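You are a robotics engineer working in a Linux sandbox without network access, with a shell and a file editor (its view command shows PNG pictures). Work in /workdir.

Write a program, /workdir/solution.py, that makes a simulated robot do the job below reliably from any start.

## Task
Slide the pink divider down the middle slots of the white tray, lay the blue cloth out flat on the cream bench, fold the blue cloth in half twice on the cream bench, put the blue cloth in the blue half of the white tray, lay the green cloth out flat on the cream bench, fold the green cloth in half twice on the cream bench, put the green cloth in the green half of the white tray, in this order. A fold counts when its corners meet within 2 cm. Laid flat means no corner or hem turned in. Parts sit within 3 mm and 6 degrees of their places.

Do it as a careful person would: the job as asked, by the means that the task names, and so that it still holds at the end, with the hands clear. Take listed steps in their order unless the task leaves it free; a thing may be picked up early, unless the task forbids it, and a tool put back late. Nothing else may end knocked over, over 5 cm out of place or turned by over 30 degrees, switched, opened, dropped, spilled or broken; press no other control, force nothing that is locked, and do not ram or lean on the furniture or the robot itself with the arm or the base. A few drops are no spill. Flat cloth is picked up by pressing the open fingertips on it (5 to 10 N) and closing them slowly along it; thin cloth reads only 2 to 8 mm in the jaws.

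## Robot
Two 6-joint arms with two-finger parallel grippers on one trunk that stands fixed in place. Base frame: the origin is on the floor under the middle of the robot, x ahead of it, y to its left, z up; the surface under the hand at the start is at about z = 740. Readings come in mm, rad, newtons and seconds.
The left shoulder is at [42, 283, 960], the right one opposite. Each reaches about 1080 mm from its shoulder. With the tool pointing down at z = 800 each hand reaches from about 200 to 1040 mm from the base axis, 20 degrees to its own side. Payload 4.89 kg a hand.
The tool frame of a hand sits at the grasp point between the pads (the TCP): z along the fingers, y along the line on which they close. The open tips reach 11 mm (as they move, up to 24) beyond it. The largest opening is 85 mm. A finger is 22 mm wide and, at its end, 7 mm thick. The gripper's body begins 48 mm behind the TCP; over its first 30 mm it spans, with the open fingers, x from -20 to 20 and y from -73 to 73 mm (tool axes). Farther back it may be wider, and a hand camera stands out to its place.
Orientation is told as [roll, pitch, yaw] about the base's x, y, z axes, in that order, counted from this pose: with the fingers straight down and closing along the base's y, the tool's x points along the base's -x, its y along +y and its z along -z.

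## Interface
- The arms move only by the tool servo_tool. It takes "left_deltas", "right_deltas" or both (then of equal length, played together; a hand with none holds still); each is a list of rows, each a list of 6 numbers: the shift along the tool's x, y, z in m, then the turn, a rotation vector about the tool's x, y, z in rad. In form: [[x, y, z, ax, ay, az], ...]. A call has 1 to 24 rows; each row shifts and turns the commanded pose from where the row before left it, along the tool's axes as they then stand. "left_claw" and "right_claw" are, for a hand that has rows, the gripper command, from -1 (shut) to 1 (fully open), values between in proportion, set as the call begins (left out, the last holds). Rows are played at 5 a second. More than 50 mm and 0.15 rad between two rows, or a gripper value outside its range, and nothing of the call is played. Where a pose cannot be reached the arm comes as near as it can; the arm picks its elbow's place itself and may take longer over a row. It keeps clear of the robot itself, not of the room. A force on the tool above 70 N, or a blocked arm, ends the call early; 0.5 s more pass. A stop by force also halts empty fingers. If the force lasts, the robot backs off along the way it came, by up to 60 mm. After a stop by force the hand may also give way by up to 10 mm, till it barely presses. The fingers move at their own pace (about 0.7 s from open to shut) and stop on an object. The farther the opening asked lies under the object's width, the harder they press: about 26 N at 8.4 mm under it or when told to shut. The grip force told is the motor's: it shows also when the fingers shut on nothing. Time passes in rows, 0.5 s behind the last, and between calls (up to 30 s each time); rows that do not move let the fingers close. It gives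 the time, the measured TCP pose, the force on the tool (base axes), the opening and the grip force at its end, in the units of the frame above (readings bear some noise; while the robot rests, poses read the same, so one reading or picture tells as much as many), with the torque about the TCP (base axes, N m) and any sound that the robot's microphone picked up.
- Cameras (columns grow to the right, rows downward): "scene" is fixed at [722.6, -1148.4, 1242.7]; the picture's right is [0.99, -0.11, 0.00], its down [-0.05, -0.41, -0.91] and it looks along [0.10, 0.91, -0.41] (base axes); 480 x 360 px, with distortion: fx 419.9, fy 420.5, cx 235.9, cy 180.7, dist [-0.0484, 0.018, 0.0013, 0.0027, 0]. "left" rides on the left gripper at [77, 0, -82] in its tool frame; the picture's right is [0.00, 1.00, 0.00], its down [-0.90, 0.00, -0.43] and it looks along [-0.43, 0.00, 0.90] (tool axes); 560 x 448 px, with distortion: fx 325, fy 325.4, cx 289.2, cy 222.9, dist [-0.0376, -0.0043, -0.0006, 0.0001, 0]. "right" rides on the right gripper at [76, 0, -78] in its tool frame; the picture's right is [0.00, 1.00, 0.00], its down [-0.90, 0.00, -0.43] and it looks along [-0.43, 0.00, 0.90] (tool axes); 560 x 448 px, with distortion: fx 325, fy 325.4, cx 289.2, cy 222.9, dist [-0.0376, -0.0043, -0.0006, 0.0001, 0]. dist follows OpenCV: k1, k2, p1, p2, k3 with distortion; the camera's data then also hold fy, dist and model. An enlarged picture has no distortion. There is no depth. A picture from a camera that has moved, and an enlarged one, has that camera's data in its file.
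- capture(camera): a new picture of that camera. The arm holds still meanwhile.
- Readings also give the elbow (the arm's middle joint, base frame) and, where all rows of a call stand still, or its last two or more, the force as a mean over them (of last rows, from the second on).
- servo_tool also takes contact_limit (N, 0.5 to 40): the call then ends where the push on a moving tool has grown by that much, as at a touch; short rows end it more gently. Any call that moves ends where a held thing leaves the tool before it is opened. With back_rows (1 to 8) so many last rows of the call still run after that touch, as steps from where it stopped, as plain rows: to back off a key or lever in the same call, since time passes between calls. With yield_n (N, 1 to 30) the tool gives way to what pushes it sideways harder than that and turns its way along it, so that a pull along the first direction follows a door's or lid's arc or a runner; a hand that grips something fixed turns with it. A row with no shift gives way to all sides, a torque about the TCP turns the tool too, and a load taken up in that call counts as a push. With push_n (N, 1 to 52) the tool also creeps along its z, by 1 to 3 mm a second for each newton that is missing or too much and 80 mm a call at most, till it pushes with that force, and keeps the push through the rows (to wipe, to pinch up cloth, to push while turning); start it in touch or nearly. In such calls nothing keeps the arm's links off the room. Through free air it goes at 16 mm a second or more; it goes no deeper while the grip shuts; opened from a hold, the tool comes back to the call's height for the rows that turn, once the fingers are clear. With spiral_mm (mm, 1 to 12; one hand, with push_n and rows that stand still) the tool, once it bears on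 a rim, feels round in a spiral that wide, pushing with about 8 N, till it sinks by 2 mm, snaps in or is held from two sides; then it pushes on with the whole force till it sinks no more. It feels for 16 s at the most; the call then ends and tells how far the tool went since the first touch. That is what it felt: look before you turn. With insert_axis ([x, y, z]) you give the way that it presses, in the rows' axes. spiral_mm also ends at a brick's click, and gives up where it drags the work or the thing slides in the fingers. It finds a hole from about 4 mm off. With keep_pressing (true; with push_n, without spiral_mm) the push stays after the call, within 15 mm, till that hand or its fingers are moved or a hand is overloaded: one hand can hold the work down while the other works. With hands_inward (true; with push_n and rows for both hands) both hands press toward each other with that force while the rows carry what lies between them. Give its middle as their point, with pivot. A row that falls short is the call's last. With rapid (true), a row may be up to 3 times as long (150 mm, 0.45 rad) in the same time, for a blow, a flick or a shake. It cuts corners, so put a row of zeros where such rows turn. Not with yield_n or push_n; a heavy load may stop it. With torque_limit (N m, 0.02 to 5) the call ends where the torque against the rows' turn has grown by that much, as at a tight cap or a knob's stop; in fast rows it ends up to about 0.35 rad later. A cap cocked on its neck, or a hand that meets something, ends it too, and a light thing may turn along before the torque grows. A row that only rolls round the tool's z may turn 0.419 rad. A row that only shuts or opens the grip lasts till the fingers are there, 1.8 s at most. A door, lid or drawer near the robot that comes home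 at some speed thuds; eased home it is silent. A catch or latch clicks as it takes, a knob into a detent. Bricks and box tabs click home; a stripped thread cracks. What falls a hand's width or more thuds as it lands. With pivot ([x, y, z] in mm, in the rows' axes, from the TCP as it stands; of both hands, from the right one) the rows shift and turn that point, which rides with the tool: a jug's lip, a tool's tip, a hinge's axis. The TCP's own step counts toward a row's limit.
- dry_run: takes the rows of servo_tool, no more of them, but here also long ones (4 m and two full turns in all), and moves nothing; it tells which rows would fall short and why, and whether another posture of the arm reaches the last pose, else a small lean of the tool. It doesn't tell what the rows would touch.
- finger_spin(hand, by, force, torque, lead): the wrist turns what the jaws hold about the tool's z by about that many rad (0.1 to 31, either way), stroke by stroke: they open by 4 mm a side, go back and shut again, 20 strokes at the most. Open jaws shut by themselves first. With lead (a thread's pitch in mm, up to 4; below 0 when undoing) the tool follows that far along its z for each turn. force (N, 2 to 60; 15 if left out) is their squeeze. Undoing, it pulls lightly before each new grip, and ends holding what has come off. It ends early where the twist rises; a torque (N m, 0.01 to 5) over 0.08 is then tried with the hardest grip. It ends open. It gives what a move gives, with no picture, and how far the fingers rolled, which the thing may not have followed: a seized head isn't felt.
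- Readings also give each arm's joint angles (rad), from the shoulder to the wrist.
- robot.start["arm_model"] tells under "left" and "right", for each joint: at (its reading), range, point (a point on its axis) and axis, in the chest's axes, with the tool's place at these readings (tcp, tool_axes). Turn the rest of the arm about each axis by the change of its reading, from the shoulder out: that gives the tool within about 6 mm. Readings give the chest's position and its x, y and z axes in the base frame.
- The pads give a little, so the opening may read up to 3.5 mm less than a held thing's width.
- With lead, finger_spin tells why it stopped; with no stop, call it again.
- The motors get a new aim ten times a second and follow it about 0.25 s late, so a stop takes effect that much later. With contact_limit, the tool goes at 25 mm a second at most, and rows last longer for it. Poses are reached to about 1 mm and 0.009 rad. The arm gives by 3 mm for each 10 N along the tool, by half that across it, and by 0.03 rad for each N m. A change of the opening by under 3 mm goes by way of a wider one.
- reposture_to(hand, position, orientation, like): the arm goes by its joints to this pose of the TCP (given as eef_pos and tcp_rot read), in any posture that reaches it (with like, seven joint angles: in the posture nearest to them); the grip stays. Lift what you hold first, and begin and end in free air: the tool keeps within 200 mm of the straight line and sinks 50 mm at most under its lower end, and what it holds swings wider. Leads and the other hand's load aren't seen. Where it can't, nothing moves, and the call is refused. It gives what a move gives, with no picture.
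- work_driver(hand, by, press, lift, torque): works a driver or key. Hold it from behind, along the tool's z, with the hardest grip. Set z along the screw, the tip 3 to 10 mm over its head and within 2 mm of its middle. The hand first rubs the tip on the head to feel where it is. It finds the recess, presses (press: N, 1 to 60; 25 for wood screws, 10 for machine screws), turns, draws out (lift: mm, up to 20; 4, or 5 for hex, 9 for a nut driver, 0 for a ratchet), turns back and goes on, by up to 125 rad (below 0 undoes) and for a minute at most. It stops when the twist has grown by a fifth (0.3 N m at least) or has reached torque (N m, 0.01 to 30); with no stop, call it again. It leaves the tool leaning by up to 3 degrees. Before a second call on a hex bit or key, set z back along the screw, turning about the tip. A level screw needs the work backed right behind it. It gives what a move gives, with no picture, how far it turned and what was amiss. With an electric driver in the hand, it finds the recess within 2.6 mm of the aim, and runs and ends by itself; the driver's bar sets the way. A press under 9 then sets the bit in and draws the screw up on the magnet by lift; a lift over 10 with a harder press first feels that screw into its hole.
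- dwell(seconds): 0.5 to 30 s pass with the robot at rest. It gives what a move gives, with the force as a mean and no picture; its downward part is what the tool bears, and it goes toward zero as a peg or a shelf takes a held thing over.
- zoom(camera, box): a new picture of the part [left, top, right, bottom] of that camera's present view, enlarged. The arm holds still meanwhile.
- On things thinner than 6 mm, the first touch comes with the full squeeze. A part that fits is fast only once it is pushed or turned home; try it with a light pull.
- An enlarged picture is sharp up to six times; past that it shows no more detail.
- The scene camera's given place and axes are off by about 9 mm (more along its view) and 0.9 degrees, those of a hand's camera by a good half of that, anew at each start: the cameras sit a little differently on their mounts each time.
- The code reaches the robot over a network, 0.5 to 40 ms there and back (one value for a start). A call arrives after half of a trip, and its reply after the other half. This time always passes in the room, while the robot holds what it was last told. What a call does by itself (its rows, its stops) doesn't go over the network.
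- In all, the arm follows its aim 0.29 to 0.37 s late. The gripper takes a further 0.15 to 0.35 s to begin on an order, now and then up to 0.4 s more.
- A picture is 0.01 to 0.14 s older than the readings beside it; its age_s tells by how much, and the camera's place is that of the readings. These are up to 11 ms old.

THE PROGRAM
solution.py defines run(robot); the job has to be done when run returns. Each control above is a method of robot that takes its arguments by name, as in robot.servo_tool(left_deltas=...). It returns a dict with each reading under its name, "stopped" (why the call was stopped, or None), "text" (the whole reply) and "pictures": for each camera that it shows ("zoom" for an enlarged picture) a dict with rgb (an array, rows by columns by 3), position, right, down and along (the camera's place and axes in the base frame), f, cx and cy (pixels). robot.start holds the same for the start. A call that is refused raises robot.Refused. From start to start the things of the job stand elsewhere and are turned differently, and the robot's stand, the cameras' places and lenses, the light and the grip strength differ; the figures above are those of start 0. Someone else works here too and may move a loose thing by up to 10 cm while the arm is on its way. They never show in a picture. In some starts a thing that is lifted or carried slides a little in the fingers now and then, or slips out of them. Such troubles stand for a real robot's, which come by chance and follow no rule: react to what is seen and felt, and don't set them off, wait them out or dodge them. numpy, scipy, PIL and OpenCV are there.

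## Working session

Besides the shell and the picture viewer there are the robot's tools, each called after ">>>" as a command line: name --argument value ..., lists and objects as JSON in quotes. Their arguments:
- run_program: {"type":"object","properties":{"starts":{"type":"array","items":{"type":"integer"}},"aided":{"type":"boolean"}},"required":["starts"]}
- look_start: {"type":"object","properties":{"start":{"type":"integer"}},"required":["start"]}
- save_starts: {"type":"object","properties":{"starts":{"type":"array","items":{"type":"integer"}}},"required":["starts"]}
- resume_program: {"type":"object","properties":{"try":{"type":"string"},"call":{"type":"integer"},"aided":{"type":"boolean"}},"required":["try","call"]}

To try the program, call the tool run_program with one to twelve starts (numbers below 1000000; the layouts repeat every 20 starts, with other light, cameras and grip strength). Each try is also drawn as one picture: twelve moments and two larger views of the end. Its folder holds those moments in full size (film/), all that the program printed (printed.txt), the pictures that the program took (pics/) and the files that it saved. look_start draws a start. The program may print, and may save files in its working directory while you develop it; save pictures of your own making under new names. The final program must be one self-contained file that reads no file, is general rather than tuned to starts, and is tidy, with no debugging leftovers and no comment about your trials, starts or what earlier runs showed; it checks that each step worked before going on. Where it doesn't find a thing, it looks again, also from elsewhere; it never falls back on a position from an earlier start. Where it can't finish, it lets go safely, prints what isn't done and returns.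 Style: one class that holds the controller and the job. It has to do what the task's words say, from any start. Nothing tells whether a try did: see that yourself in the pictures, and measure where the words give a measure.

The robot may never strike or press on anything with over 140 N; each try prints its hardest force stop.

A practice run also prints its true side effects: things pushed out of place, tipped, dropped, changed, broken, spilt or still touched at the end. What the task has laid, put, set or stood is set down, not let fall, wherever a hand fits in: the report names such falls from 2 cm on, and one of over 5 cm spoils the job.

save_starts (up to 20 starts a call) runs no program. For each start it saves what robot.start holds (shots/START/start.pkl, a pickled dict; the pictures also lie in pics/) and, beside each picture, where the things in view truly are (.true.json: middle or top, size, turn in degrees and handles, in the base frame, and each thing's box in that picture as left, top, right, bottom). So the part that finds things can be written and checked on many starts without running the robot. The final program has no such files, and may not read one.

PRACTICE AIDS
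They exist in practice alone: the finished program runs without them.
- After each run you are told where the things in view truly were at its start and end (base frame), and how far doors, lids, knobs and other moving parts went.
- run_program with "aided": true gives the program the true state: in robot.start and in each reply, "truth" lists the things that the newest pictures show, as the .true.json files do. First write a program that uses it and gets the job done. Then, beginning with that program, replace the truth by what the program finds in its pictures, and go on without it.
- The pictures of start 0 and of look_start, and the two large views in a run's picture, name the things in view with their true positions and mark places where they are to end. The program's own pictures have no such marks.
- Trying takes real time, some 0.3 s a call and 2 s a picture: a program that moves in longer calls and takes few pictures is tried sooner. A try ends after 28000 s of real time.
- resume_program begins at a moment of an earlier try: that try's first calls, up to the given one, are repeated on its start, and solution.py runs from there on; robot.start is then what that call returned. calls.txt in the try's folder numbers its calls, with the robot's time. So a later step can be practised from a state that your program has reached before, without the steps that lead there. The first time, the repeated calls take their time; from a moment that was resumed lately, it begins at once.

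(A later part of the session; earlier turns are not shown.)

View /workdir/view/scenes0.png

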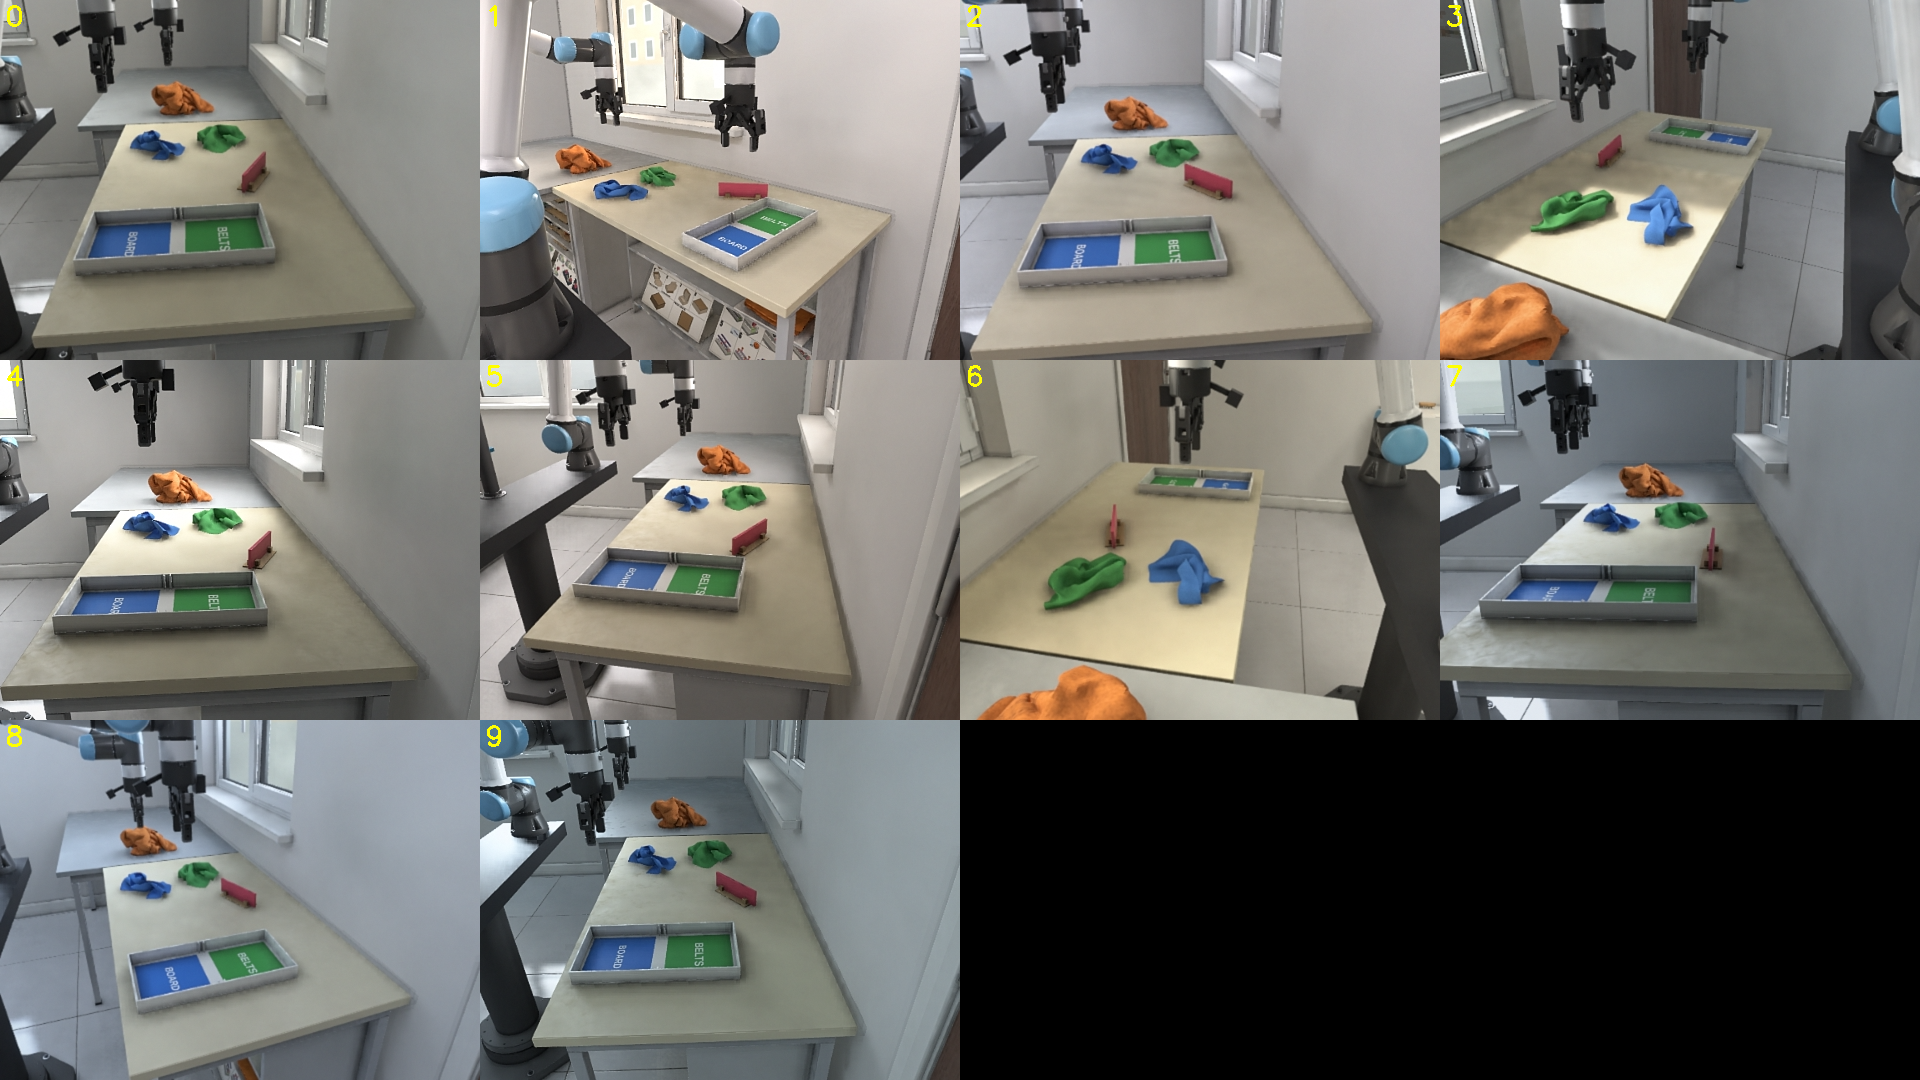

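View /workdir/view/scenes1.png

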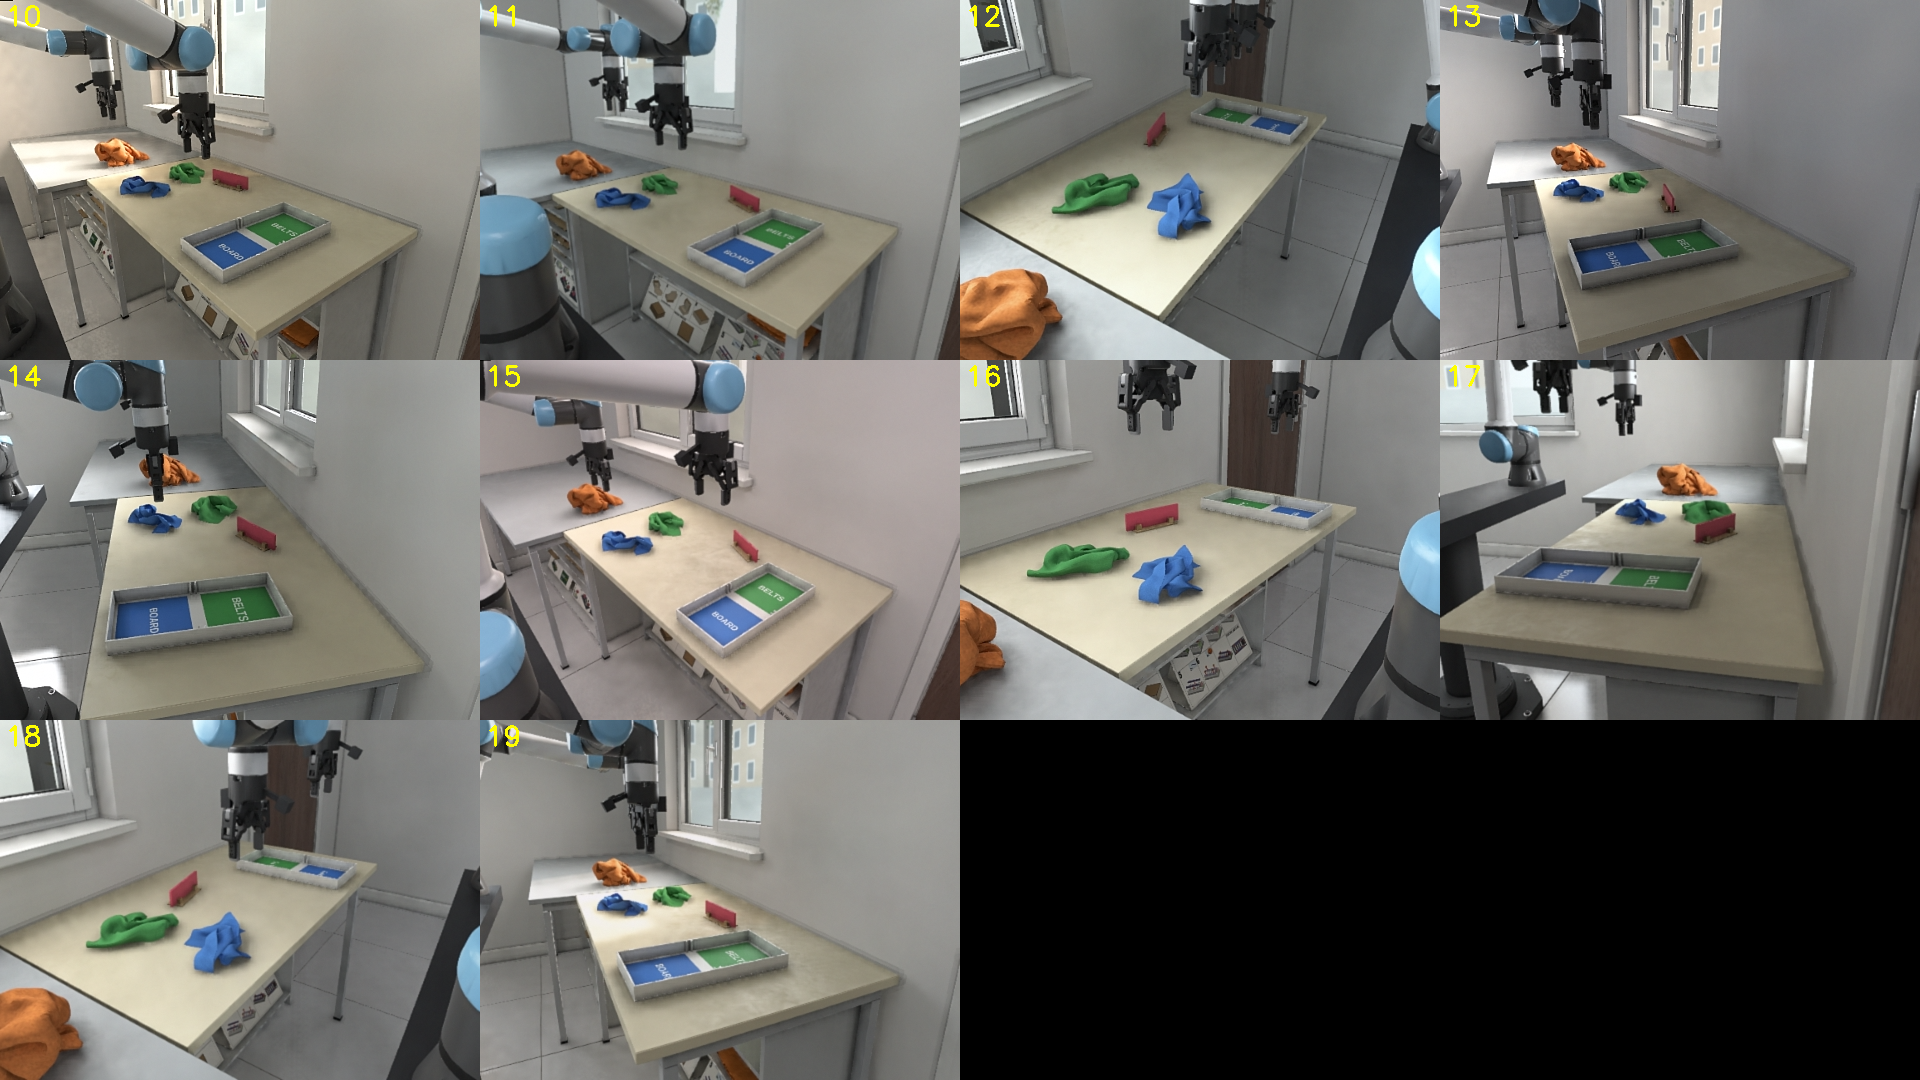

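```bash
mkdir -p /workdir/dev; cd /workdir; cat > dev/base.py <<'EOF'
import time, json, pickle
import numpy as np, cv2
from scipy.spatial.transform import Rotation as Rot, Slerp
np.set_printoptions(precision=1, suppress=True, linewidth=200)
DOWN = np.diag([-1.0, 1.0, -1.0])
HANDS = ("left", "right")
def rot(roll=0, pitch=0, yaw=0):
    return Rot.from_euler("xyz", [roll, pitch, yaw], degrees=True).as_matrix() @ DOWN
class Base:
    def __init__(s, robot):
        s.robot = robot; s.last = robot.start; s.t0 = time.time(); s.n = 0
    def pos(s, h): return np.array(s.last[h + "_eef_pos"], float)
    def rot(s, h): return Rot.from_euler("xyz", s.last[h + "_tcp_rot"]).as_matrix() @ DOWN
    def note(s, tag=""):
        r = s.last
        print(f"[{s.n}] {tag} t={r['time_s']:.1f} wall={time.time()-s.t0:.0f}", *[f"{h[0]}:{s.pos(h)} {np.degrees(r[h+'_tcp_rot'])} F{np.array(r[h+'_ft_force'])} w{r[h+'_gripper_width']} g{r[h+'_grip_force']}" for h in HANDS], r["stopped"] or "")
    def servo(s, **kw):
        s.last = s.robot.servo_tool(**kw); s.n += 1
        return s.last
    def move(s, step=45, turn=0.14, claw=None, hold=0, opts=None, **ways):
        """ways: hand -> list of (pos, rot)"""
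        ways = {h: (w if isinstance(w, list) else [w]) for h, w in ways.items()}
        path = {h: [(s.pos(h), s.rot(h))] for h in ways}
        for i in range(max(len(w) for w in ways.values())):
            tg = {}
            n = 1
            for h, w in ways.items():
                p0, R0 = path[h][-1]
                p, R = w[min(i, len(w) - 1)]
                p = p0 if p is None else np.array(p, float); R = R0 if R is None else R
                rv = Rot.from_matrix(R0.T @ R).as_rotvec()
                tg[h] = (p0, R0, p, rv)
                n = max(n, int(np.ceil(np.linalg.norm(p - p0) / step)), int(np.ceil(np.linalg.norm(rv) / turn)))
            for h, (p0, R0, p, rv) in tg.items():
                for k in range(1, n + 1):
                    path[h].append((p0 + (p - p0) * k / n, R0 @ Rot.from_rotvec(rv * k / n).as_matrix()))
        rows = {}
        for h, P in path.items():
            rows[h] = [[*map(float, R0.T @ (p - p0) / 1000), *map(float, Rot.from_matrix(R0.T @ R).as_rotvec())] for (p0, R0), (p, R) in zip(P, P[1:])] + [[0.0] * 6] * hold
        N = len(next(iter(rows.values())))
        for a in range(0, N, 24):
            kw = {h + "_deltas": r[a:a + 24] for h, r in rows.items()}
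            for h, c in (claw or {}).items(): kw[h + "_claw"] = float(np.clip(c / 42.5 - 1, -1, 1))
            s.servo(**kw, **(opts or {}))
            if s.last["stopped"]: break
        return s.last
    def grip(s, rows=5, opts=None, **w):
        kw = {}
        for h, c in w.items():
            kw[h + "_deltas"] = [[0.0] * 6] * rows; kw[h + "_claw"] = float(np.clip(c / 42.5 - 1, -1, 1))
        return s.servo(**kw, **(opts or {}))
    def cap(s, cam):
        r = s.robot.capture(camera=cam); s.n += 1; s.truth = {t["name"]: t for t in r.get("truth", [])} if isinstance(r.get("truth"), list) else r.get("truth")
        return r["pictures"][cam]
    def zoom(s, cam, box):
        r = s.robot.zoom(camera=cam, box=[int(b) for b in box]); s.n += 1
        return r["pictures"]["zoom"]
EOF
cat > dev/e1.py <<'EOF'
def run(robot):
    import os
    print(os.getcwd())
    s = Base(robot)
    print(robot.start.get("truth"))
    s.move(right=([678, -386, 930], rot(0, 25, 0)), left=([610, 192, 930], rot(0, 25, 0))); s.note()
    print(s.last["text"]); print(s.last.keys(), s.last["pictures"].keys())
    p = s.cap("right"); print({k: v for k, v in p.items() if k != "rgb"}); s.note()
    p = s.cap("left"); s.note()
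    p = s.zoom("left", [100, 70, 480, 374]); print({k: (v if k != "rgb" else v.shape) for k, v in p.items()}); s.note()
    s.zoom("right", [120, 130, 260, 270]); s.zoom("right", [320, 130, 460, 270]); s.note()
    s.move(right=([882, -98, 860], rot(0, 0, -27)), left=([820, 244, 930], rot(0, 25, 0))); s.note()
    s.cap("right"); s.cap("left"); s.zoom("left", [100, 70, 480, 374])
    s.move(right=([882, -98, 860], rot(0, 0, 63))); s.note()
    s.cap("right")
    s.move(right=([678, -386, 860], rot(0, 0, 90))); s.note()
    s.cap("right"); s.cap("scene")
    print(s.last["text"])
EOF
cat dev/base.py dev/e1.py > solution.py
```

```text
(no output)
```

>>> run_program --starts '[0]' --aided true

```text
start 0: the program ran to its end; ended at 12 s after 15 calls; force stops 0; side effects: none; picture: runs/002_start0/film.png
truly, at the start (base frame, mm): pink divider middle [882.0, -98.0, 769.0], turned -117.0 degrees; blue cloth middle [591.0, 192.0, 758.0], its own corners [[541.0, 289.0, 742.0], [538.0, 195.0, 741.0], [585.0, 93.0, 741.0], [669.0, 233.0, 742.0]], 31% lying open; cream bench top [768.0, -76.0, 740.0], turned -90.0 degrees; blue half of the white tray top [582.0, -386.0, 743.0], turned -90.0 degrees; green cloth middle [808.0, 244.0, 755.0], its own corners [[793.0, 214.0, 745.0], [809.0, 119.0, 741.0], [855.0, 172.0, 741.0], [855.0, 356.0, 741.0]], 37% lying open; green half of the white tray top [774.0, -386.0, 743.0], turned -90.0 degrees; white cloth tray middle [678.0, -386.0, 758.0], turned -90.0 degrees
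truly, at the end (base frame, mm): pink divider middle [882.0, -98.0, 769.0], turned -117.0 degrees; blue cloth middle [591.0, 192.0, 758.0], its own corners [[541.0, 289.0, 742.0], [538.0, 195.0, 741.0], [585.0, 93.0, 741.0], [669.0, 233.0, 742.0]], 31% lying open; cream bench top [768.0, -76.0, 740.0], turned -90.0 degrees; blue half of the white tray top [582.0, -386.0, 743.0], turned -90.0 degrees; green cloth middle [808.0, 244.0, 755.0], its own corners [[793.0, 214.0, 745.0], [809.0, 119.0, 741.0], [855.0, 172.0, 741.0], [855.0, 356.0, 741.0]], 37% lying open; green half of the white tray top [774.0, -386.0, 743.0], turned -90.0 degrees; white cloth tray middle [678.0, -386.0, 758.0], turned -90.0 degrees; wooden stand middle [882.0, -98.0, 749.0], turned -117.0 degrees
s z of", "right joints allow a turn about the tool's z of", 'chest position', 'chest axes', 'truth', 'pictures']) dict_keys([])
{'position': array([ 642.1, -388.6, 1032.1]), 'right': array([-0.,  1.,  0.]), 'down': array([1., 0., 0.]), 'along': array([ 0.,  0., -1.]), 'f': 325.0, 'cx': 289.2, 'cy': 222.9, 'fy': 325.4, 'dist': array([-0., -0., -0.,  0.,  0.]), 'model': 'radial', 'age_s': 0.114}
[2]  t=2.1 wall=3 l:[609.1 190.5 929.2] [ 0.1 24.9  0. ] F[-0.8 -0.1 -1.5] w85.2 g0.0 r:[ 677.6 -388.5  929.7] [ 0.1 24.8  0.1] F[-0.2  0.2 -0.1] w85.3 g0.1 
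[3]  t=2.1 wall=4 l:[609.1 190.5 929.2] [ 0.1 24.9  0. ] F[-0.8 -0.1 -1.5] w85.2 g0.0 r:[ 677.6 -388.5  929.7] [ 0.1 24.8  0.1] F[-0.2  0.2 -0.1] w85.3 g0.1 
{'position': array([ 574.5,  189.6, 1034.6]), 'right': array([0., 1., 0.]), 'down': array([ 1., -0.,  0.]), 'along': array([ 0.,  0., -1.]), 'f': 465.7, 'cx': 278.8, 'cy': 223.7, 'age_s': 0.126, 'rgb': (445, 560, 3)}
[4]  t=2.1 wall=4 l:[609.1 190.5 929.2] [ 0.1 24.9  0. ] F[-0.8 -0.1 -1.5] w85.2 g0.0 r:[ 677.6 -388.5  929.7] [ 0.1 24.8  0.1] F[-0.2  0.2 -0.1] w85.3 g0.1 
[6]  t=2.1 wall=6 l:[609.1 190.5 929.2] [ 0.1 24.9  0. ] F[-0.8 -0.1 -1.5] w85.2 g0.0 r:[ 677.6 -388.5  929.7] [ 0.1 24.8  0.1] F[-0.2  0.2 -0.1] w85.3 g0.1 
[7]  t=5.6 wall=8 l:[821.1 244.2 931.5] [ 0.1 24.9  0. ] F[-0.7  0.7  0.8] w85.2 g0.0 r:[883.5 -96.4 860.8] [ -0.1   0.  -27. ] F[-0.3 -0.4  0.8] w85.3 g0.1 
[11]  t=9.6 wall=15 l:[821.1 244.2 931.7] [ 0.1 24.9  0. ] F[ 0.9 -0.5  0.1] w85.2 g0.0 r:[881.4 -97.4 857.5] [ 0.  -0.1 62.8] F[0.8 0.5 0.2] w85.3 g0.0 
[13]  t=12.1 wall=18 l:[821.5 243.7 931.2] [ 0.1 24.8  0. ] F[-0.2 -0.4 -0.1] w85.2 g0.0 r:[ 679.5 -385.3  862. ] [ 0.1  0.1 90.2] F[0.7 1.  0.3] w85.3 g0.1 
time_s: 12.1
left_eef_pos: [821.5, 243.7, 931.2]
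left_tcp_rot: [0.002, 0.433, 0.0]
left_ft_force: [-0.2, -0.4, -0.1]
left_wrist_torque: [0.01, -0.02, 0.04]
left_gripper_width: 85.2
left_grip_force: 0.0
left_joint angles: [0.049, 1.197, 0.0, 0.173, 0.937, 1.552, 0.044]
left_elbow: [457.8, 392.5, 1115.7]
right_eef_pos: [679.5, -385.3, 862.0]
right_tcp_rot: [0.002, 0.002, 1.574]
right_ft_force: [0.7, 1.0, 0.3]
right_wrist_torque: [-0.02, -0.03, 0.05]
right_gripper_width: 85.3
right_grip_force: 0.1
right_joint angles: [-0.161, 0.469, 0.0, 1.744, 2.211, 1.574, -1.735]
right_elbow: [251.3, -446.1, 1340.9]
right joints allow a turn about the tool's z of: [4.712, -1.222]
chest position: [0.0, 0.0, 960.1]
chest axes: [[1.0, -0.0002, 0.0], [0.0002, 1.0, -0.0001], [0.0, 0.0001, 1.0]]
```

```bash
cd /workdir; ls -R runs/002_start0; cat runs/002_start0/calls.txt | cut -c1-200; head -c 4000 runs/002_start0/printed.txt
cat > dev/sheet.py <<'EOF'
import sys, cv2, numpy as np, os
def sheet(files, out, cols=3, w=560, h=448):
    ims = []
    for f in files:
        im = cv2.imread(f) if isinstance(f, str) else f
        k = min(w / im.shape[1], h / im.shape[0]); im = cv2.resize(im, None, fx=k, fy=k, interpolation=cv2.INTER_AREA if k < 1 else cv2.INTER_CUBIC)
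        c = np.zeros((h, w, 3), np.uint8); c[:im.shape[0], :im.shape[1]] = im[:h, :w]
        if isinstance(f, str): cv2.putText(c, os.path.basename(f)[:-4], (3, 14), 0, 0.5, (0, 0, 255), 1, cv2.LINE_AA)
        ims.append(c)
    while len(ims) % cols: ims.append(ims[0] * 0)
    cv2.imwrite(out, np.vstack([np.hstack(ims[i:i + cols]) for i in range(0, len(ims), cols)]))
if __name__ == "__main__":
    cols, w = int(sys.argv[1]), int(sys.argv[2])
    sheet(sys.argv[3:], "/workdir/view/s.png", cols, w, int(w * 0.8))
EOF
python3 dev/sheet.py 3 560 $(ls runs/002_start0/pics/*.png | grep -v /000_)
```

```text
runs/002_start0:
calls.txt
film
film.png
pics
printed.txt
solution.py

runs/002_start0/film:
00_0s.png
01_0s.png
02_6s.png
03_6s.png
04_6s.png
05_12s.png
06_12s.png
07_12s.png
08_12s.png
09_12s.png
10_12s.png
11_12s.png

runs/002_start0/pics:
000_left.json
000_left.png
000_right.json
000_right.png
000_scene.json
000_scene.png
002_right.json
002_right.png
003_left.json
003_left.png
004_zoom.json
004_zoom.png
005_zoom.json
005_zoom.png
006_zoom.json
006_zoom.png
009_right.json
009_right.png
010_left.json
010_left.png
011_zoom.json
011_zoom.png
013_right.json
013_right.png
016_right.json
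016_right.png
017_scene.json
017_scene.png
1 2.1 s servo_tool
2 2.1 s capture
3 2.1 s capture
4 2.2 s zoom
5 2.2 s zoom
6 2.2 s zoom
7 5.6 s servo_tool
8 5.6 s capture
9 5.6 s capture
10 5.7 s zoom
11 9.6 s servo_tool
12 9.6 s capture
13 12.1 s servo_tool
14 12.1 s capture
15 12.1 s capture
/workdir/runs/002_start0
[{'name': 'pink divider', 'centre': [882.0, -98.0, 769.0], 'size': [178.0, 8.0, 50.0], 'yaw': -117.0, 'tilt': 0, 'foot_top_z': [744.0, 794.0]}, {'name': 'blue cloth', 'centre': [591.0, 192.0, 758.0], 'corners': [[504.0, 197.0, 743.0], [645.0, 73.0, 770.0], [692.0, 172.0, 748.0], [570.0, 300.0, 745.0]], 'top_z': 796.0, 'own_corners': [[541.0, 289.0, 742.0], [538.0, 195.0, 741.0], [585.0, 93.0, 741.0], [669.0, 233.0, 742.0]], 'lies_open': 0.31}, {'name': 'cream bench', 'top': [768.0, -76.0, 740.0], 'size': [1098.0, 620.0], 'yaw': -90.0}, {'name': 'blue half of the white tray', 'top': [582.0, -386.0, 743.0], 'size': [176.0, 176.0], 'yaw': -90.0}, {'name': 'green cloth', 'centre': [808.0, 244.0, 755.0], 'corners': [[731.0, 222.0, 778.0], [809.0, 119.0, 741.0], [899.0, 269.0, 746.0], [850.0, 372.0, 741.0]], 'top_z': 788.0, 'own_corners': [[793.0, 214.0, 745.0], [809.0, 119.0, 741.0], [855.0, 172.0, 741.0], [855.0, 356.0, 741.0]], 'lies_open': 0.37}, {'name': 'green half of the white tray', 'top': [774.0, -386.0, 743.0], 'size': [176.0, 176.0], 'yaw': -90.0}, {'name': 'white cloth tray', 'centre': [678.0, -386.0, 758.0], 'size': [188.0, 380.0, 36.0], 'yaw': -90.0, 'tilt': 0, 'foot_top_z': [740.0, 776.0]}]
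[1]  t=2.1 wall=2 l:[609.1 190.5 929.2] [ 0.1 24.9  0. ] F[-0.8 -0.1 -1.5] w85.2 g0.0 r:[ 677.6 -388.5  929.7] [ 0.1 24.8  0.1] F[-0.2  0.2 -0.1] w85.3 g0.1 
time_s: 2.1
left_eef_pos: [609.1, 190.5, 929.2]
left_tcp_rot: [0.002, 0.434, 0.0]
left_ft_force: [-0.8, -0.1, -1.5]
left_wrist_torque: [0.03, -0.05, -0.01]
left_gripper_width: 85.2
left_grip_force: 0.0
left_joint angles: [0.145, 0.539, 0.0, 1.381, 1.491, 1.511, 0.131]
left_elbow: [274.9, 382.3, 1325.3]
right_eef_pos: [677.6, -388.5, 929.7]
right_tcp_rot: [0.002, 0.433, 0.002]
right_ft_force: [-0.2, 0.2, -0.1]
right_wrist_torque: [-0.04, 0.03, 0.0]
right_gripper_width: 85.3
right_grip_force: 0.1
right_joint angles: [-0.143, 0.607, 0.0, 1.271, 1.449, 1.628, -0.133]
right_elbow: [300.8, -450.7, 1309.6]
left joints allow a turn about the tool's z of: [3.142, -2.793]
right joints allow a turn about the tool's z of: [3.142, -2.793]
chest position: [-0.1, 0.1, 960.1]
chest axes: [[1.0, 0.0, 0.0002], [0.0, 1.0, -0.0001], [-0.0002, 0.0001, 1.0]]
dict_keys(['stopped', 'text', 'time_s', 'left_eef_pos', 'left_tcp_rot', 'left_ft_force', 'left_wrist_torque', 'left_gripper_width', 'left_grip_force', 'left_joint angles', 'left_elbow', 'right_eef_pos', 'right_tcp_rot', 'right_ft_force', 'right_wrist_torque', 'right_gripper_width', 'right_grip_force', 'right_joint angles', 'right_elbow', "left joints allow a turn about the tool's z of", "right joints allow a turn about the tool's z of", 'chest position', 'chest axes', 'truth', 'pictures']) dict_keys([])
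{'position': array([ 642.1, -388.6, 1032.1]), 'right': array([-0.,  1.,  0.]), 'down': array([1., 0., 0.]), 'along': array([ 0.,  0., -1.]), 'f': 325.0, 'cx': 289.2, 'cy': 222.9, 'fy': 325.4, 'dist': array([-0., -0., -0.,  0.,  0.]), 'model': 'radial', 'age_s': 0.114}
[2]  t=2.1 wall=3 l:[609.1 190.5 929.2] [ 0.1 24.9  0. ] F[-0.8 -0.1 -1.5] w85.2 g0.0 r:[ 677.6 -388.5  929.7] [ 0.1 24.8  0.1] F[-0.2  0.2 -0.1] w85.3 g0.1 
[3]  t=2.1 wall=4 l:[609.1 190.5 929.2] [ 0.1 24.9  0. ] F[-0.8 -0.1 -1.5] w85.2 g0.0 r:[ 677.6 -388.5  929.7] [ 0.1 24.8  0.1] F[-0.2  0.2 -0.1] w85.3 g0.1 
{'position': array([ 574.5,  189.6, 1034.6]), 'right': array([0., 1., 0.]), 'down': array([ 1., -0.,  0.]), 'along': array([ 0.,  0., -1.]), 'f': 465.7, 'cx': 278.8, 'cy': 223.7, 'age_s': 0.126, 'rgb': (445, 560, 3)}
[4]  t=2.1 wall=4 l:[609.1 190.5 929.2] [ 0.1 24.9  0. ] F[-0.8 -0.1 -1.5] w85.2 g0.0 r:[ 677.6 -388.5  929.7] [ 0.1 24.8  0.1] F[-0.2  0.2 -0.1] w85.3 g0.1 
[6]  t=2.1 wall=6 l:[609.1 190.5 929.2] [ 0.1 24.9  0. ] F[-0.8 -0.1 -1.5] w85.2 g0.0 r:[ 677.6 -388.5  929.7] [ 0.1 24.8  0.1] F[-0.2  0.2 -0.1] w85.3 g0.1 
[7]  t=5.6 wall=8 l:[821.1 244.2 931.5] [ 0.1 24.9  0. ] F[-0.7  0.7  0.8] w85.2 g0.0 r:[883.5 -96.4 860.8] [ -0.1   0.  -
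```

View /workdir/view/s.png

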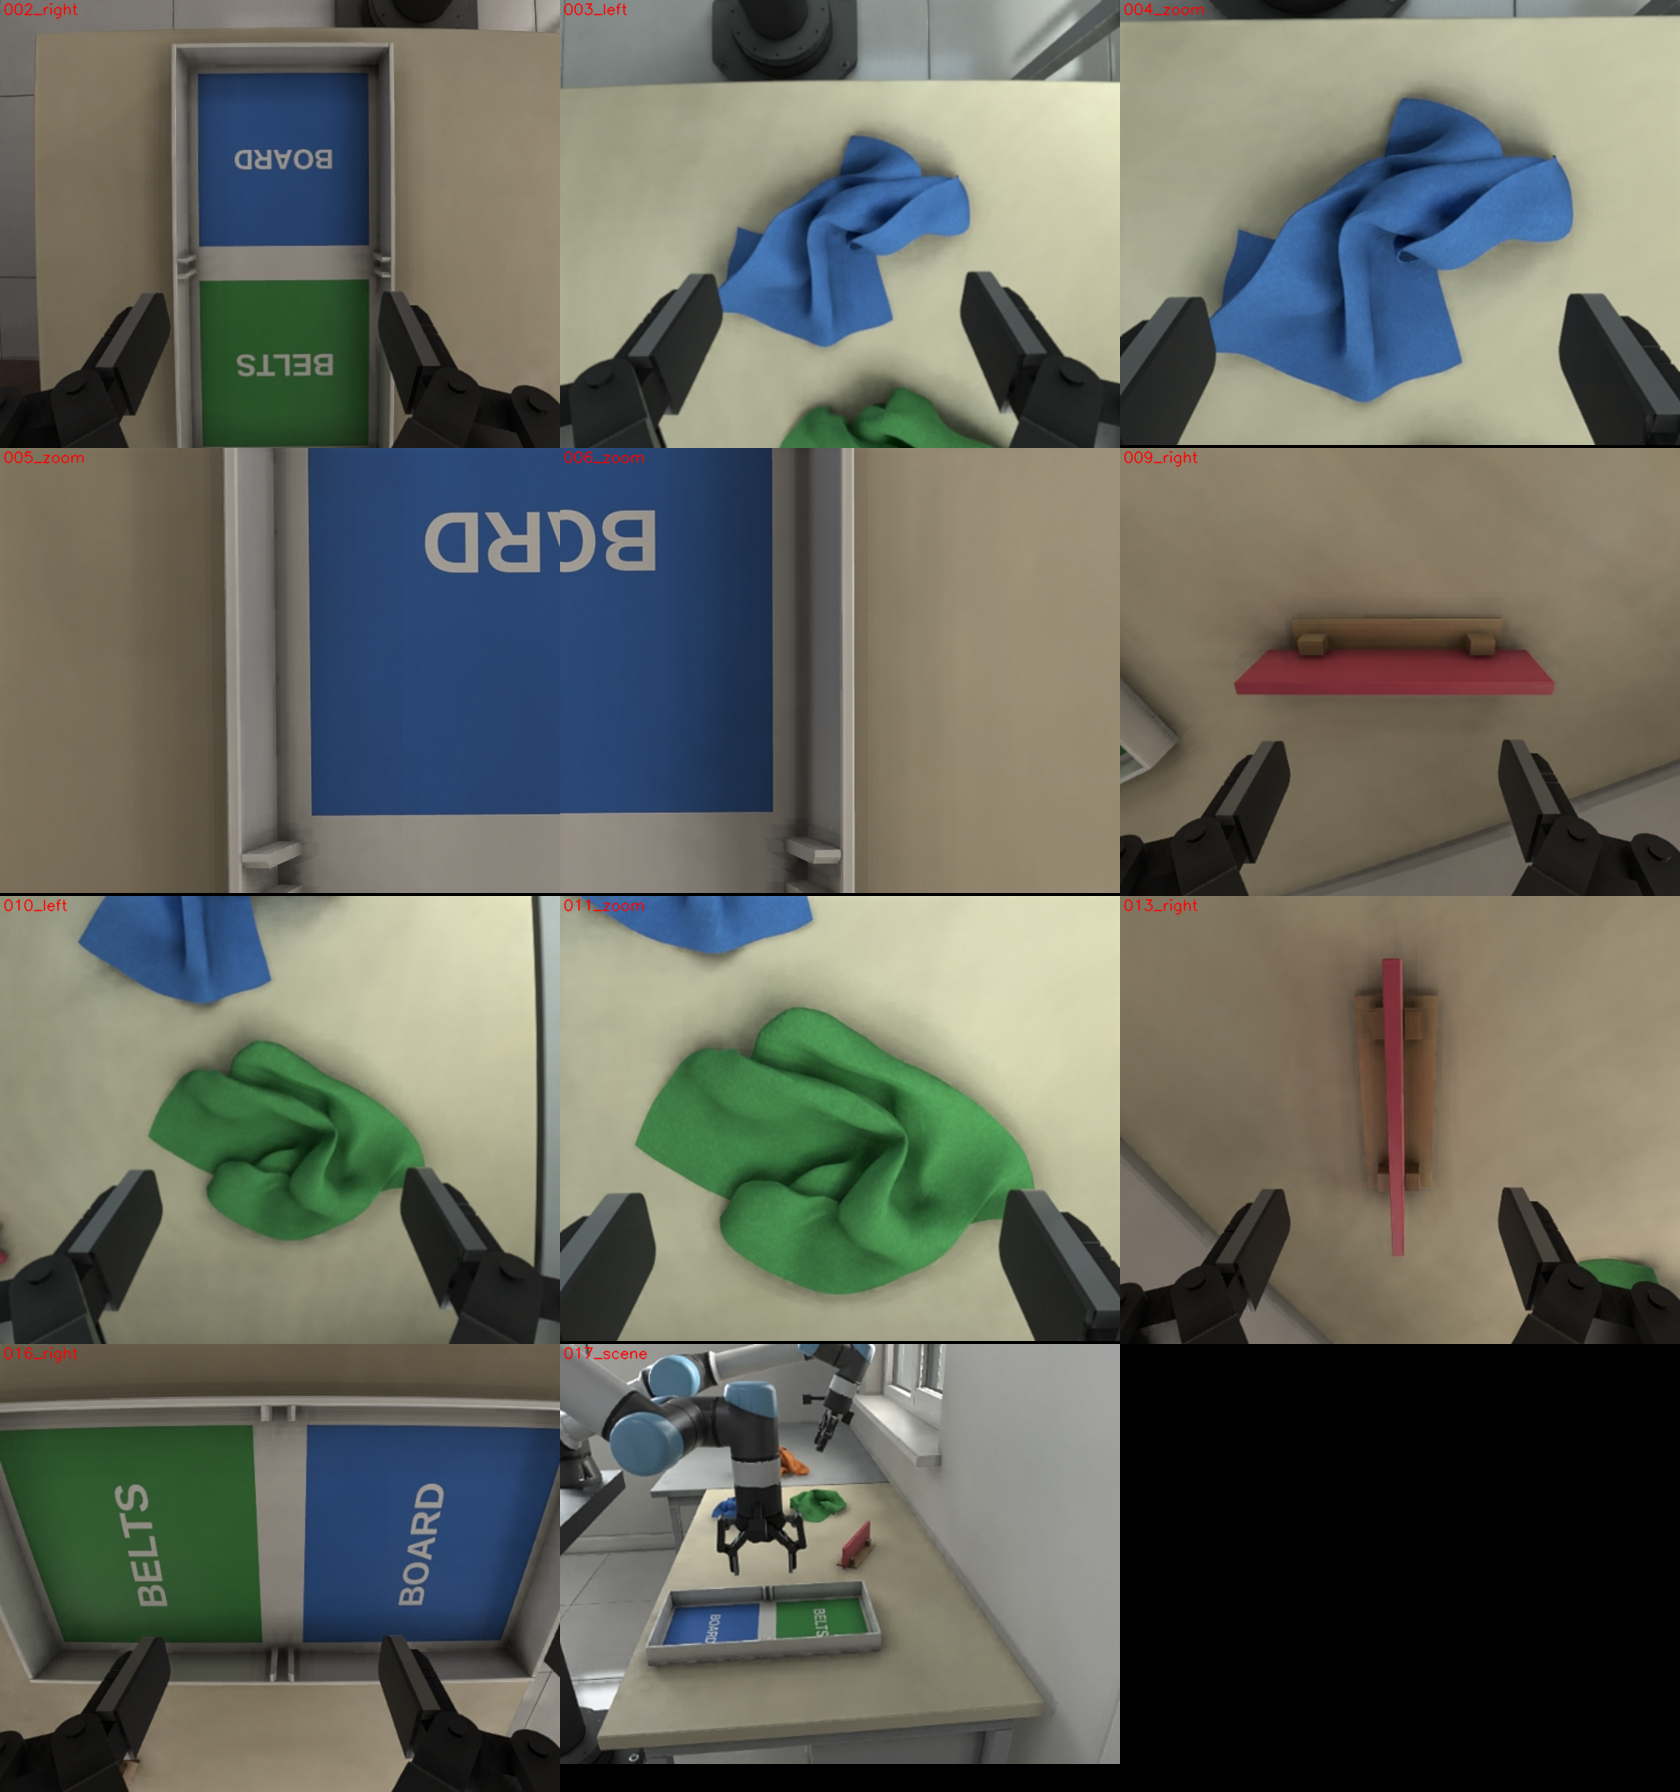

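```bash
cd /workdir; cat >> dev/base.py <<'EOF'
    def tr(s, name):
        for t in s.last.get("truth", []):
            if t["name"] == name: return t
        return getattr(s, "truth", {}).get(name)
    def show(s, name="blue cloth"):
        t = s.tr(name)
        if t:
            c = np.array(t["own_corners"]); print("   ", name, c.tolist(), t["lies_open"], t["top_z"], np.linalg.norm(c - np.roll(c, -1, 0), axis=1), {k: v for k, v in t.items() if k not in ("name", "own_corners", "corners", "centre", "lies_open", "top_z")})
            return c
    def scene(s, p, size=450):
        c = s.robot.start["pictures"].get("scene") or getattr(s, "sc", None) or s.cap("scene"); s.sc = c
        d = np.array(p) - c["position"]; z = d @ c["along"]
        u, v = c["cx"] + c["f"] * (d @ c["right"]) / z, c["cy"] + c["f"] * (d @ c["down"]) / z
        r = c["f"] * size / 2 / z
        return s.zoom("scene", [max(0, u - r * 1.25), max(0, v - r), min(480, u + r * 1.25), min(360, v + r)])
EOF
cat > dev/e2.py <<'EOF'
def run(robot):
    s = Base(robot)
    c = s.show()
    pl = np.array([655, 221, 790.]); pr = np.array([597, 101, 790.])
    s.move(left=[(pl + [0, 0, 80], rot(0, 0, -60)), (pl, None)], claw={"left": 30, }); s.note("above")
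    s.grip(left=30); s.note("wait")
    s.move(left=(pl - [0, 0, 20], None)); s.note("rel")
    s.grip(left=30); s.note("wait")
    s.move(left=(pl - [0, 0, 35], None), opts={"contact_limit": 4}, step=3); s.note("touch"); print(s.last["text"][:300])
    s.cap("left")
    s.grip(left=0, rows=8, opts={"push_n": 7}); s.note("pinch"); print(s.last["text"][:300])
    s.cap("left"); s.show()
    s.move(left=(pl + [0, 0, 20], None)); s.note("lift"); s.cap("left"); s.show(); s.scene([620, 180, 780], 300)
    s.move(left=(pl + [0, 80, 30], None)); s.note("lift"); c = s.show()
    pr[:2] = c[2, :2] + [12, 8]
    s.move(right=[(pr + [0, -50, 120], rot(0, 0, 30)), (pr + [0, 0, 50], rot(0, 0, 30)), (pr - [0, 0, 15], None)], claw={"right": 30}); s.note("above")
    s.cap("right")
    s.move(right=(pr - [0, 0, 35], None), opts={"contact_limit": 4}, step=3); s.note("touch")
    s.grip(right=0, rows=8, opts={"push_n": 7}); s.note("pinch"); s.cap("right"); s.show()
    s.move(left=[(s.pos("left") + [0, 0, 100], None), ([600, 200, 1100], rot(0, 0, -60))], right=[(s.pos("right") + [0, 0, 100], None), ([600, -20, 1100], rot(0, 0, 60))]); s.note("up")
    s.scene([600, 100, 930], 450); s.show()
    s.cap("left"); s.cap("right")
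EOF
cat dev/base.py dev/e2.py > solution.py
```

```text
(no output)
```

>>> run_program --starts '[16]' --aided true

```text
start 16: the program ran to its end; ended at 28 s after 21 calls; force stops 0; side effects: blue wiper is still touched; picture: runs/003_start16/film.png
truly, at the start (base frame, mm): pink divider middle [868.0, -56.0, 769.0], turned -105.0 degrees; blue cloth middle [591.0, 192.0, 758.0], its own corners [[541.0, 290.0, 742.0], [538.0, 196.0, 741.0], [584.0, 94.0, 741.0], [669.0, 233.0, 742.0]], 31% lying open; cream bench top [768.0, -76.0, 740.0], turned -90.0 degrees; blue half of the white tray top [582.0, -386.0, 743.0], turned -90.0 degrees; green cloth middle [808.0, 245.0, 755.0], its own corners [[793.0, 214.0, 745.0], [809.0, 119.0, 741.0], [855.0, 172.0, 741.0], [855.0, 357.0, 741.0]], 37% lying open; green half of the white tray top [774.0, -386.0, 743.0], turned -90.0 degrees; white cloth tray middle [678.0, -386.0, 758.0], turned -90.0 degrees
truly, at the end (base frame, mm): pink divider middle [868.0, -56.0, 769.0], turned -105.0 degrees; blue cloth middle [600.0, 169.0, 926.0], its own corners [[620.0, 219.0, 838.0], [578.0, 124.0, 765.0], [614.0, 235.0, 886.0], [600.0, 210.0, 1071.0]], 18% lying open; cream bench top [768.0, -76.0, 740.0], turned -90.0 degrees; blue half of the white tray top [582.0, -386.0, 743.0], turned -90.0 degrees; green cloth middle [808.0, 245.0, 755.0], its own corners [[792.0, 214.0, 745.0], [809.0, 119.0, 741.0], [855.0, 172.0, 741.0], [855.0, 357.0, 741.0]], 37% lying open; wooden stand middle [868.0, -56.0, 749.0], turned -105.0 degrees
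.0, 0.02]
left_gripper_width: 30.3
left_grip_force: 0.3
left_joint angles: [0.106, 0.641, 0.0, 1.778, 2.416, 1.571, -0.942]
left_elbow: [313.9, 383.5, 1301.2]
[7] pinch t=15.3 wall=31 l:[654.7 220.7 765.3] [ -0.1  -0.1 -60.2] F[-1.2  0.3  7.4] w2.5 g5.5 r:[ 605.3 -327.  1014.8] [0. 0. 0.] F[ 0.7  0.7 -0.3] w85.4 g0.1 
time_s: 15.3
left_eef_pos: [654.7, 220.7, 765.3]
left_tcp_rot: [-0.002, -0.002, -1.051]
left_ft_force: [-1.2, 0.3, 7.4]
left_mean force: [-1.22, 0.32, 7.1]
left_wrist_torque: [-0.01, 0.09, 0.01]
left_gripper_width: 2.5
left_grip_force: 5.5
left_joint angles: [0.106, 0.639, 0.0, 1.78, 2.419, 1.569, -
    blue cloth [[540.0, 286.0, 742.0], [538.0, 196.0, 741.0], [585.0, 95.0, 741.0], [659.0, 229.0, 740.0]] 0.32 790.0 [ 90.  111.4 153.1 132. ] {}
[9] lift t=16.2 wall=36 l:[655.6 220.7 806.7] [ -0.1  -0.2 -60.2] F[0.9 0.4 1.5] w2.5 g4.3 r:[ 605.4 -327.  1014.8] [0. 0. 0.] F[-0.2 -0.9 -0.2] w85.4 g0.1 
    blue cloth [[540.0, 286.0, 742.0], [538.0, 196.0, 741.0], [585.0, 95.0, 741.0], [658.0, 231.0, 779.0]] 0.31 803.0 [ 90.  111.4 159.  135.3] {}
[12] lift t=17.3 wall=42 l:[652.4 302.6 819.8] [ -0.1  -0.3 -60.2] F[0.  0.3 0.4] w2.5 g5.1 r:[ 605.5 -326.7 1014.7] [0.  0.  0.1] F[-0.1  0.5  0. ] w85.4 g0.0 
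    blue cloth [[514.0, 287.0, 742.0], [554.0, 200.0, 741.0], [665.0, 132.0, 741.0], [655.0, 313.0, 792.0]] 0.33 815.0 [ 95.8 130.2 188.3 151.8] {}
[13] above t=20.7 wall=51 l:[652.5 302.1 819.9] [ -0.1  -0.2 -60.2] F[ 0.1 -0.3  0.2] w2.5 g4.8 r:[676.6 140.9 774.9] [ 0.  -0.1 29.9] F[ 0.4 -0.3 -0.3] w30.2 g0.0 
[15] touch t=22.5 wall=57 l:[652.5 302.1 819.8] [ -0.1  -0.1 -60.2] F[ 0.4 -0.1  0. ] w2.5 g5.1 r:[677.1 140.5 765. ] [ 0.  -0.1 29.8] F[1.2 0.5 0.7] w30.2 g0.0 stopped in row 6 (right hand): the force on the tool changed by as much as was asked; the commanded pose now lies on the row's line, as far along as the tool got
[16] pinch t=25.8 wall=66 l:[652.4 302.1 819.9] [ -0.1  -0.2 -60.2] F[-0.5 -0.3  0.6] w2.5 g4.5 r:[677.9 140.5 765. ] [ 0.  -0.2 29.8] F[-1.3 -0.6  4.9] w0.1 g34.3 
    blue cloth [[513.0, 288.0, 744.0], [554.0, 200.0, 741.0], [669.0, 128.0, 740.0], [655.0, 312.0, 792.0]] 0.34 815.0 [ 97.1 135.7 191.7 151.8] {}
[18] up t=28.4 wall=77 l:[ 598.2  200.5 1099. ] [  0.   -0.1 -60.2] F[-0.6  0.7 -0.2] w2.5 g5.1 r:[ 601.1  -21.6 1094.9] [ 0.3  0.1 60.3] F[-0.2  0.   0.6] w0.1 g33.8 
    blue cloth [[623.0, 223.0, 838.0], [575.0, 126.0, 764.0], [622.0, 231.0, 884.0], [600.0, 211.0, 1071.0]] 0.18 1089.0 [131.1 166.2 189.3 234.4] {}
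```

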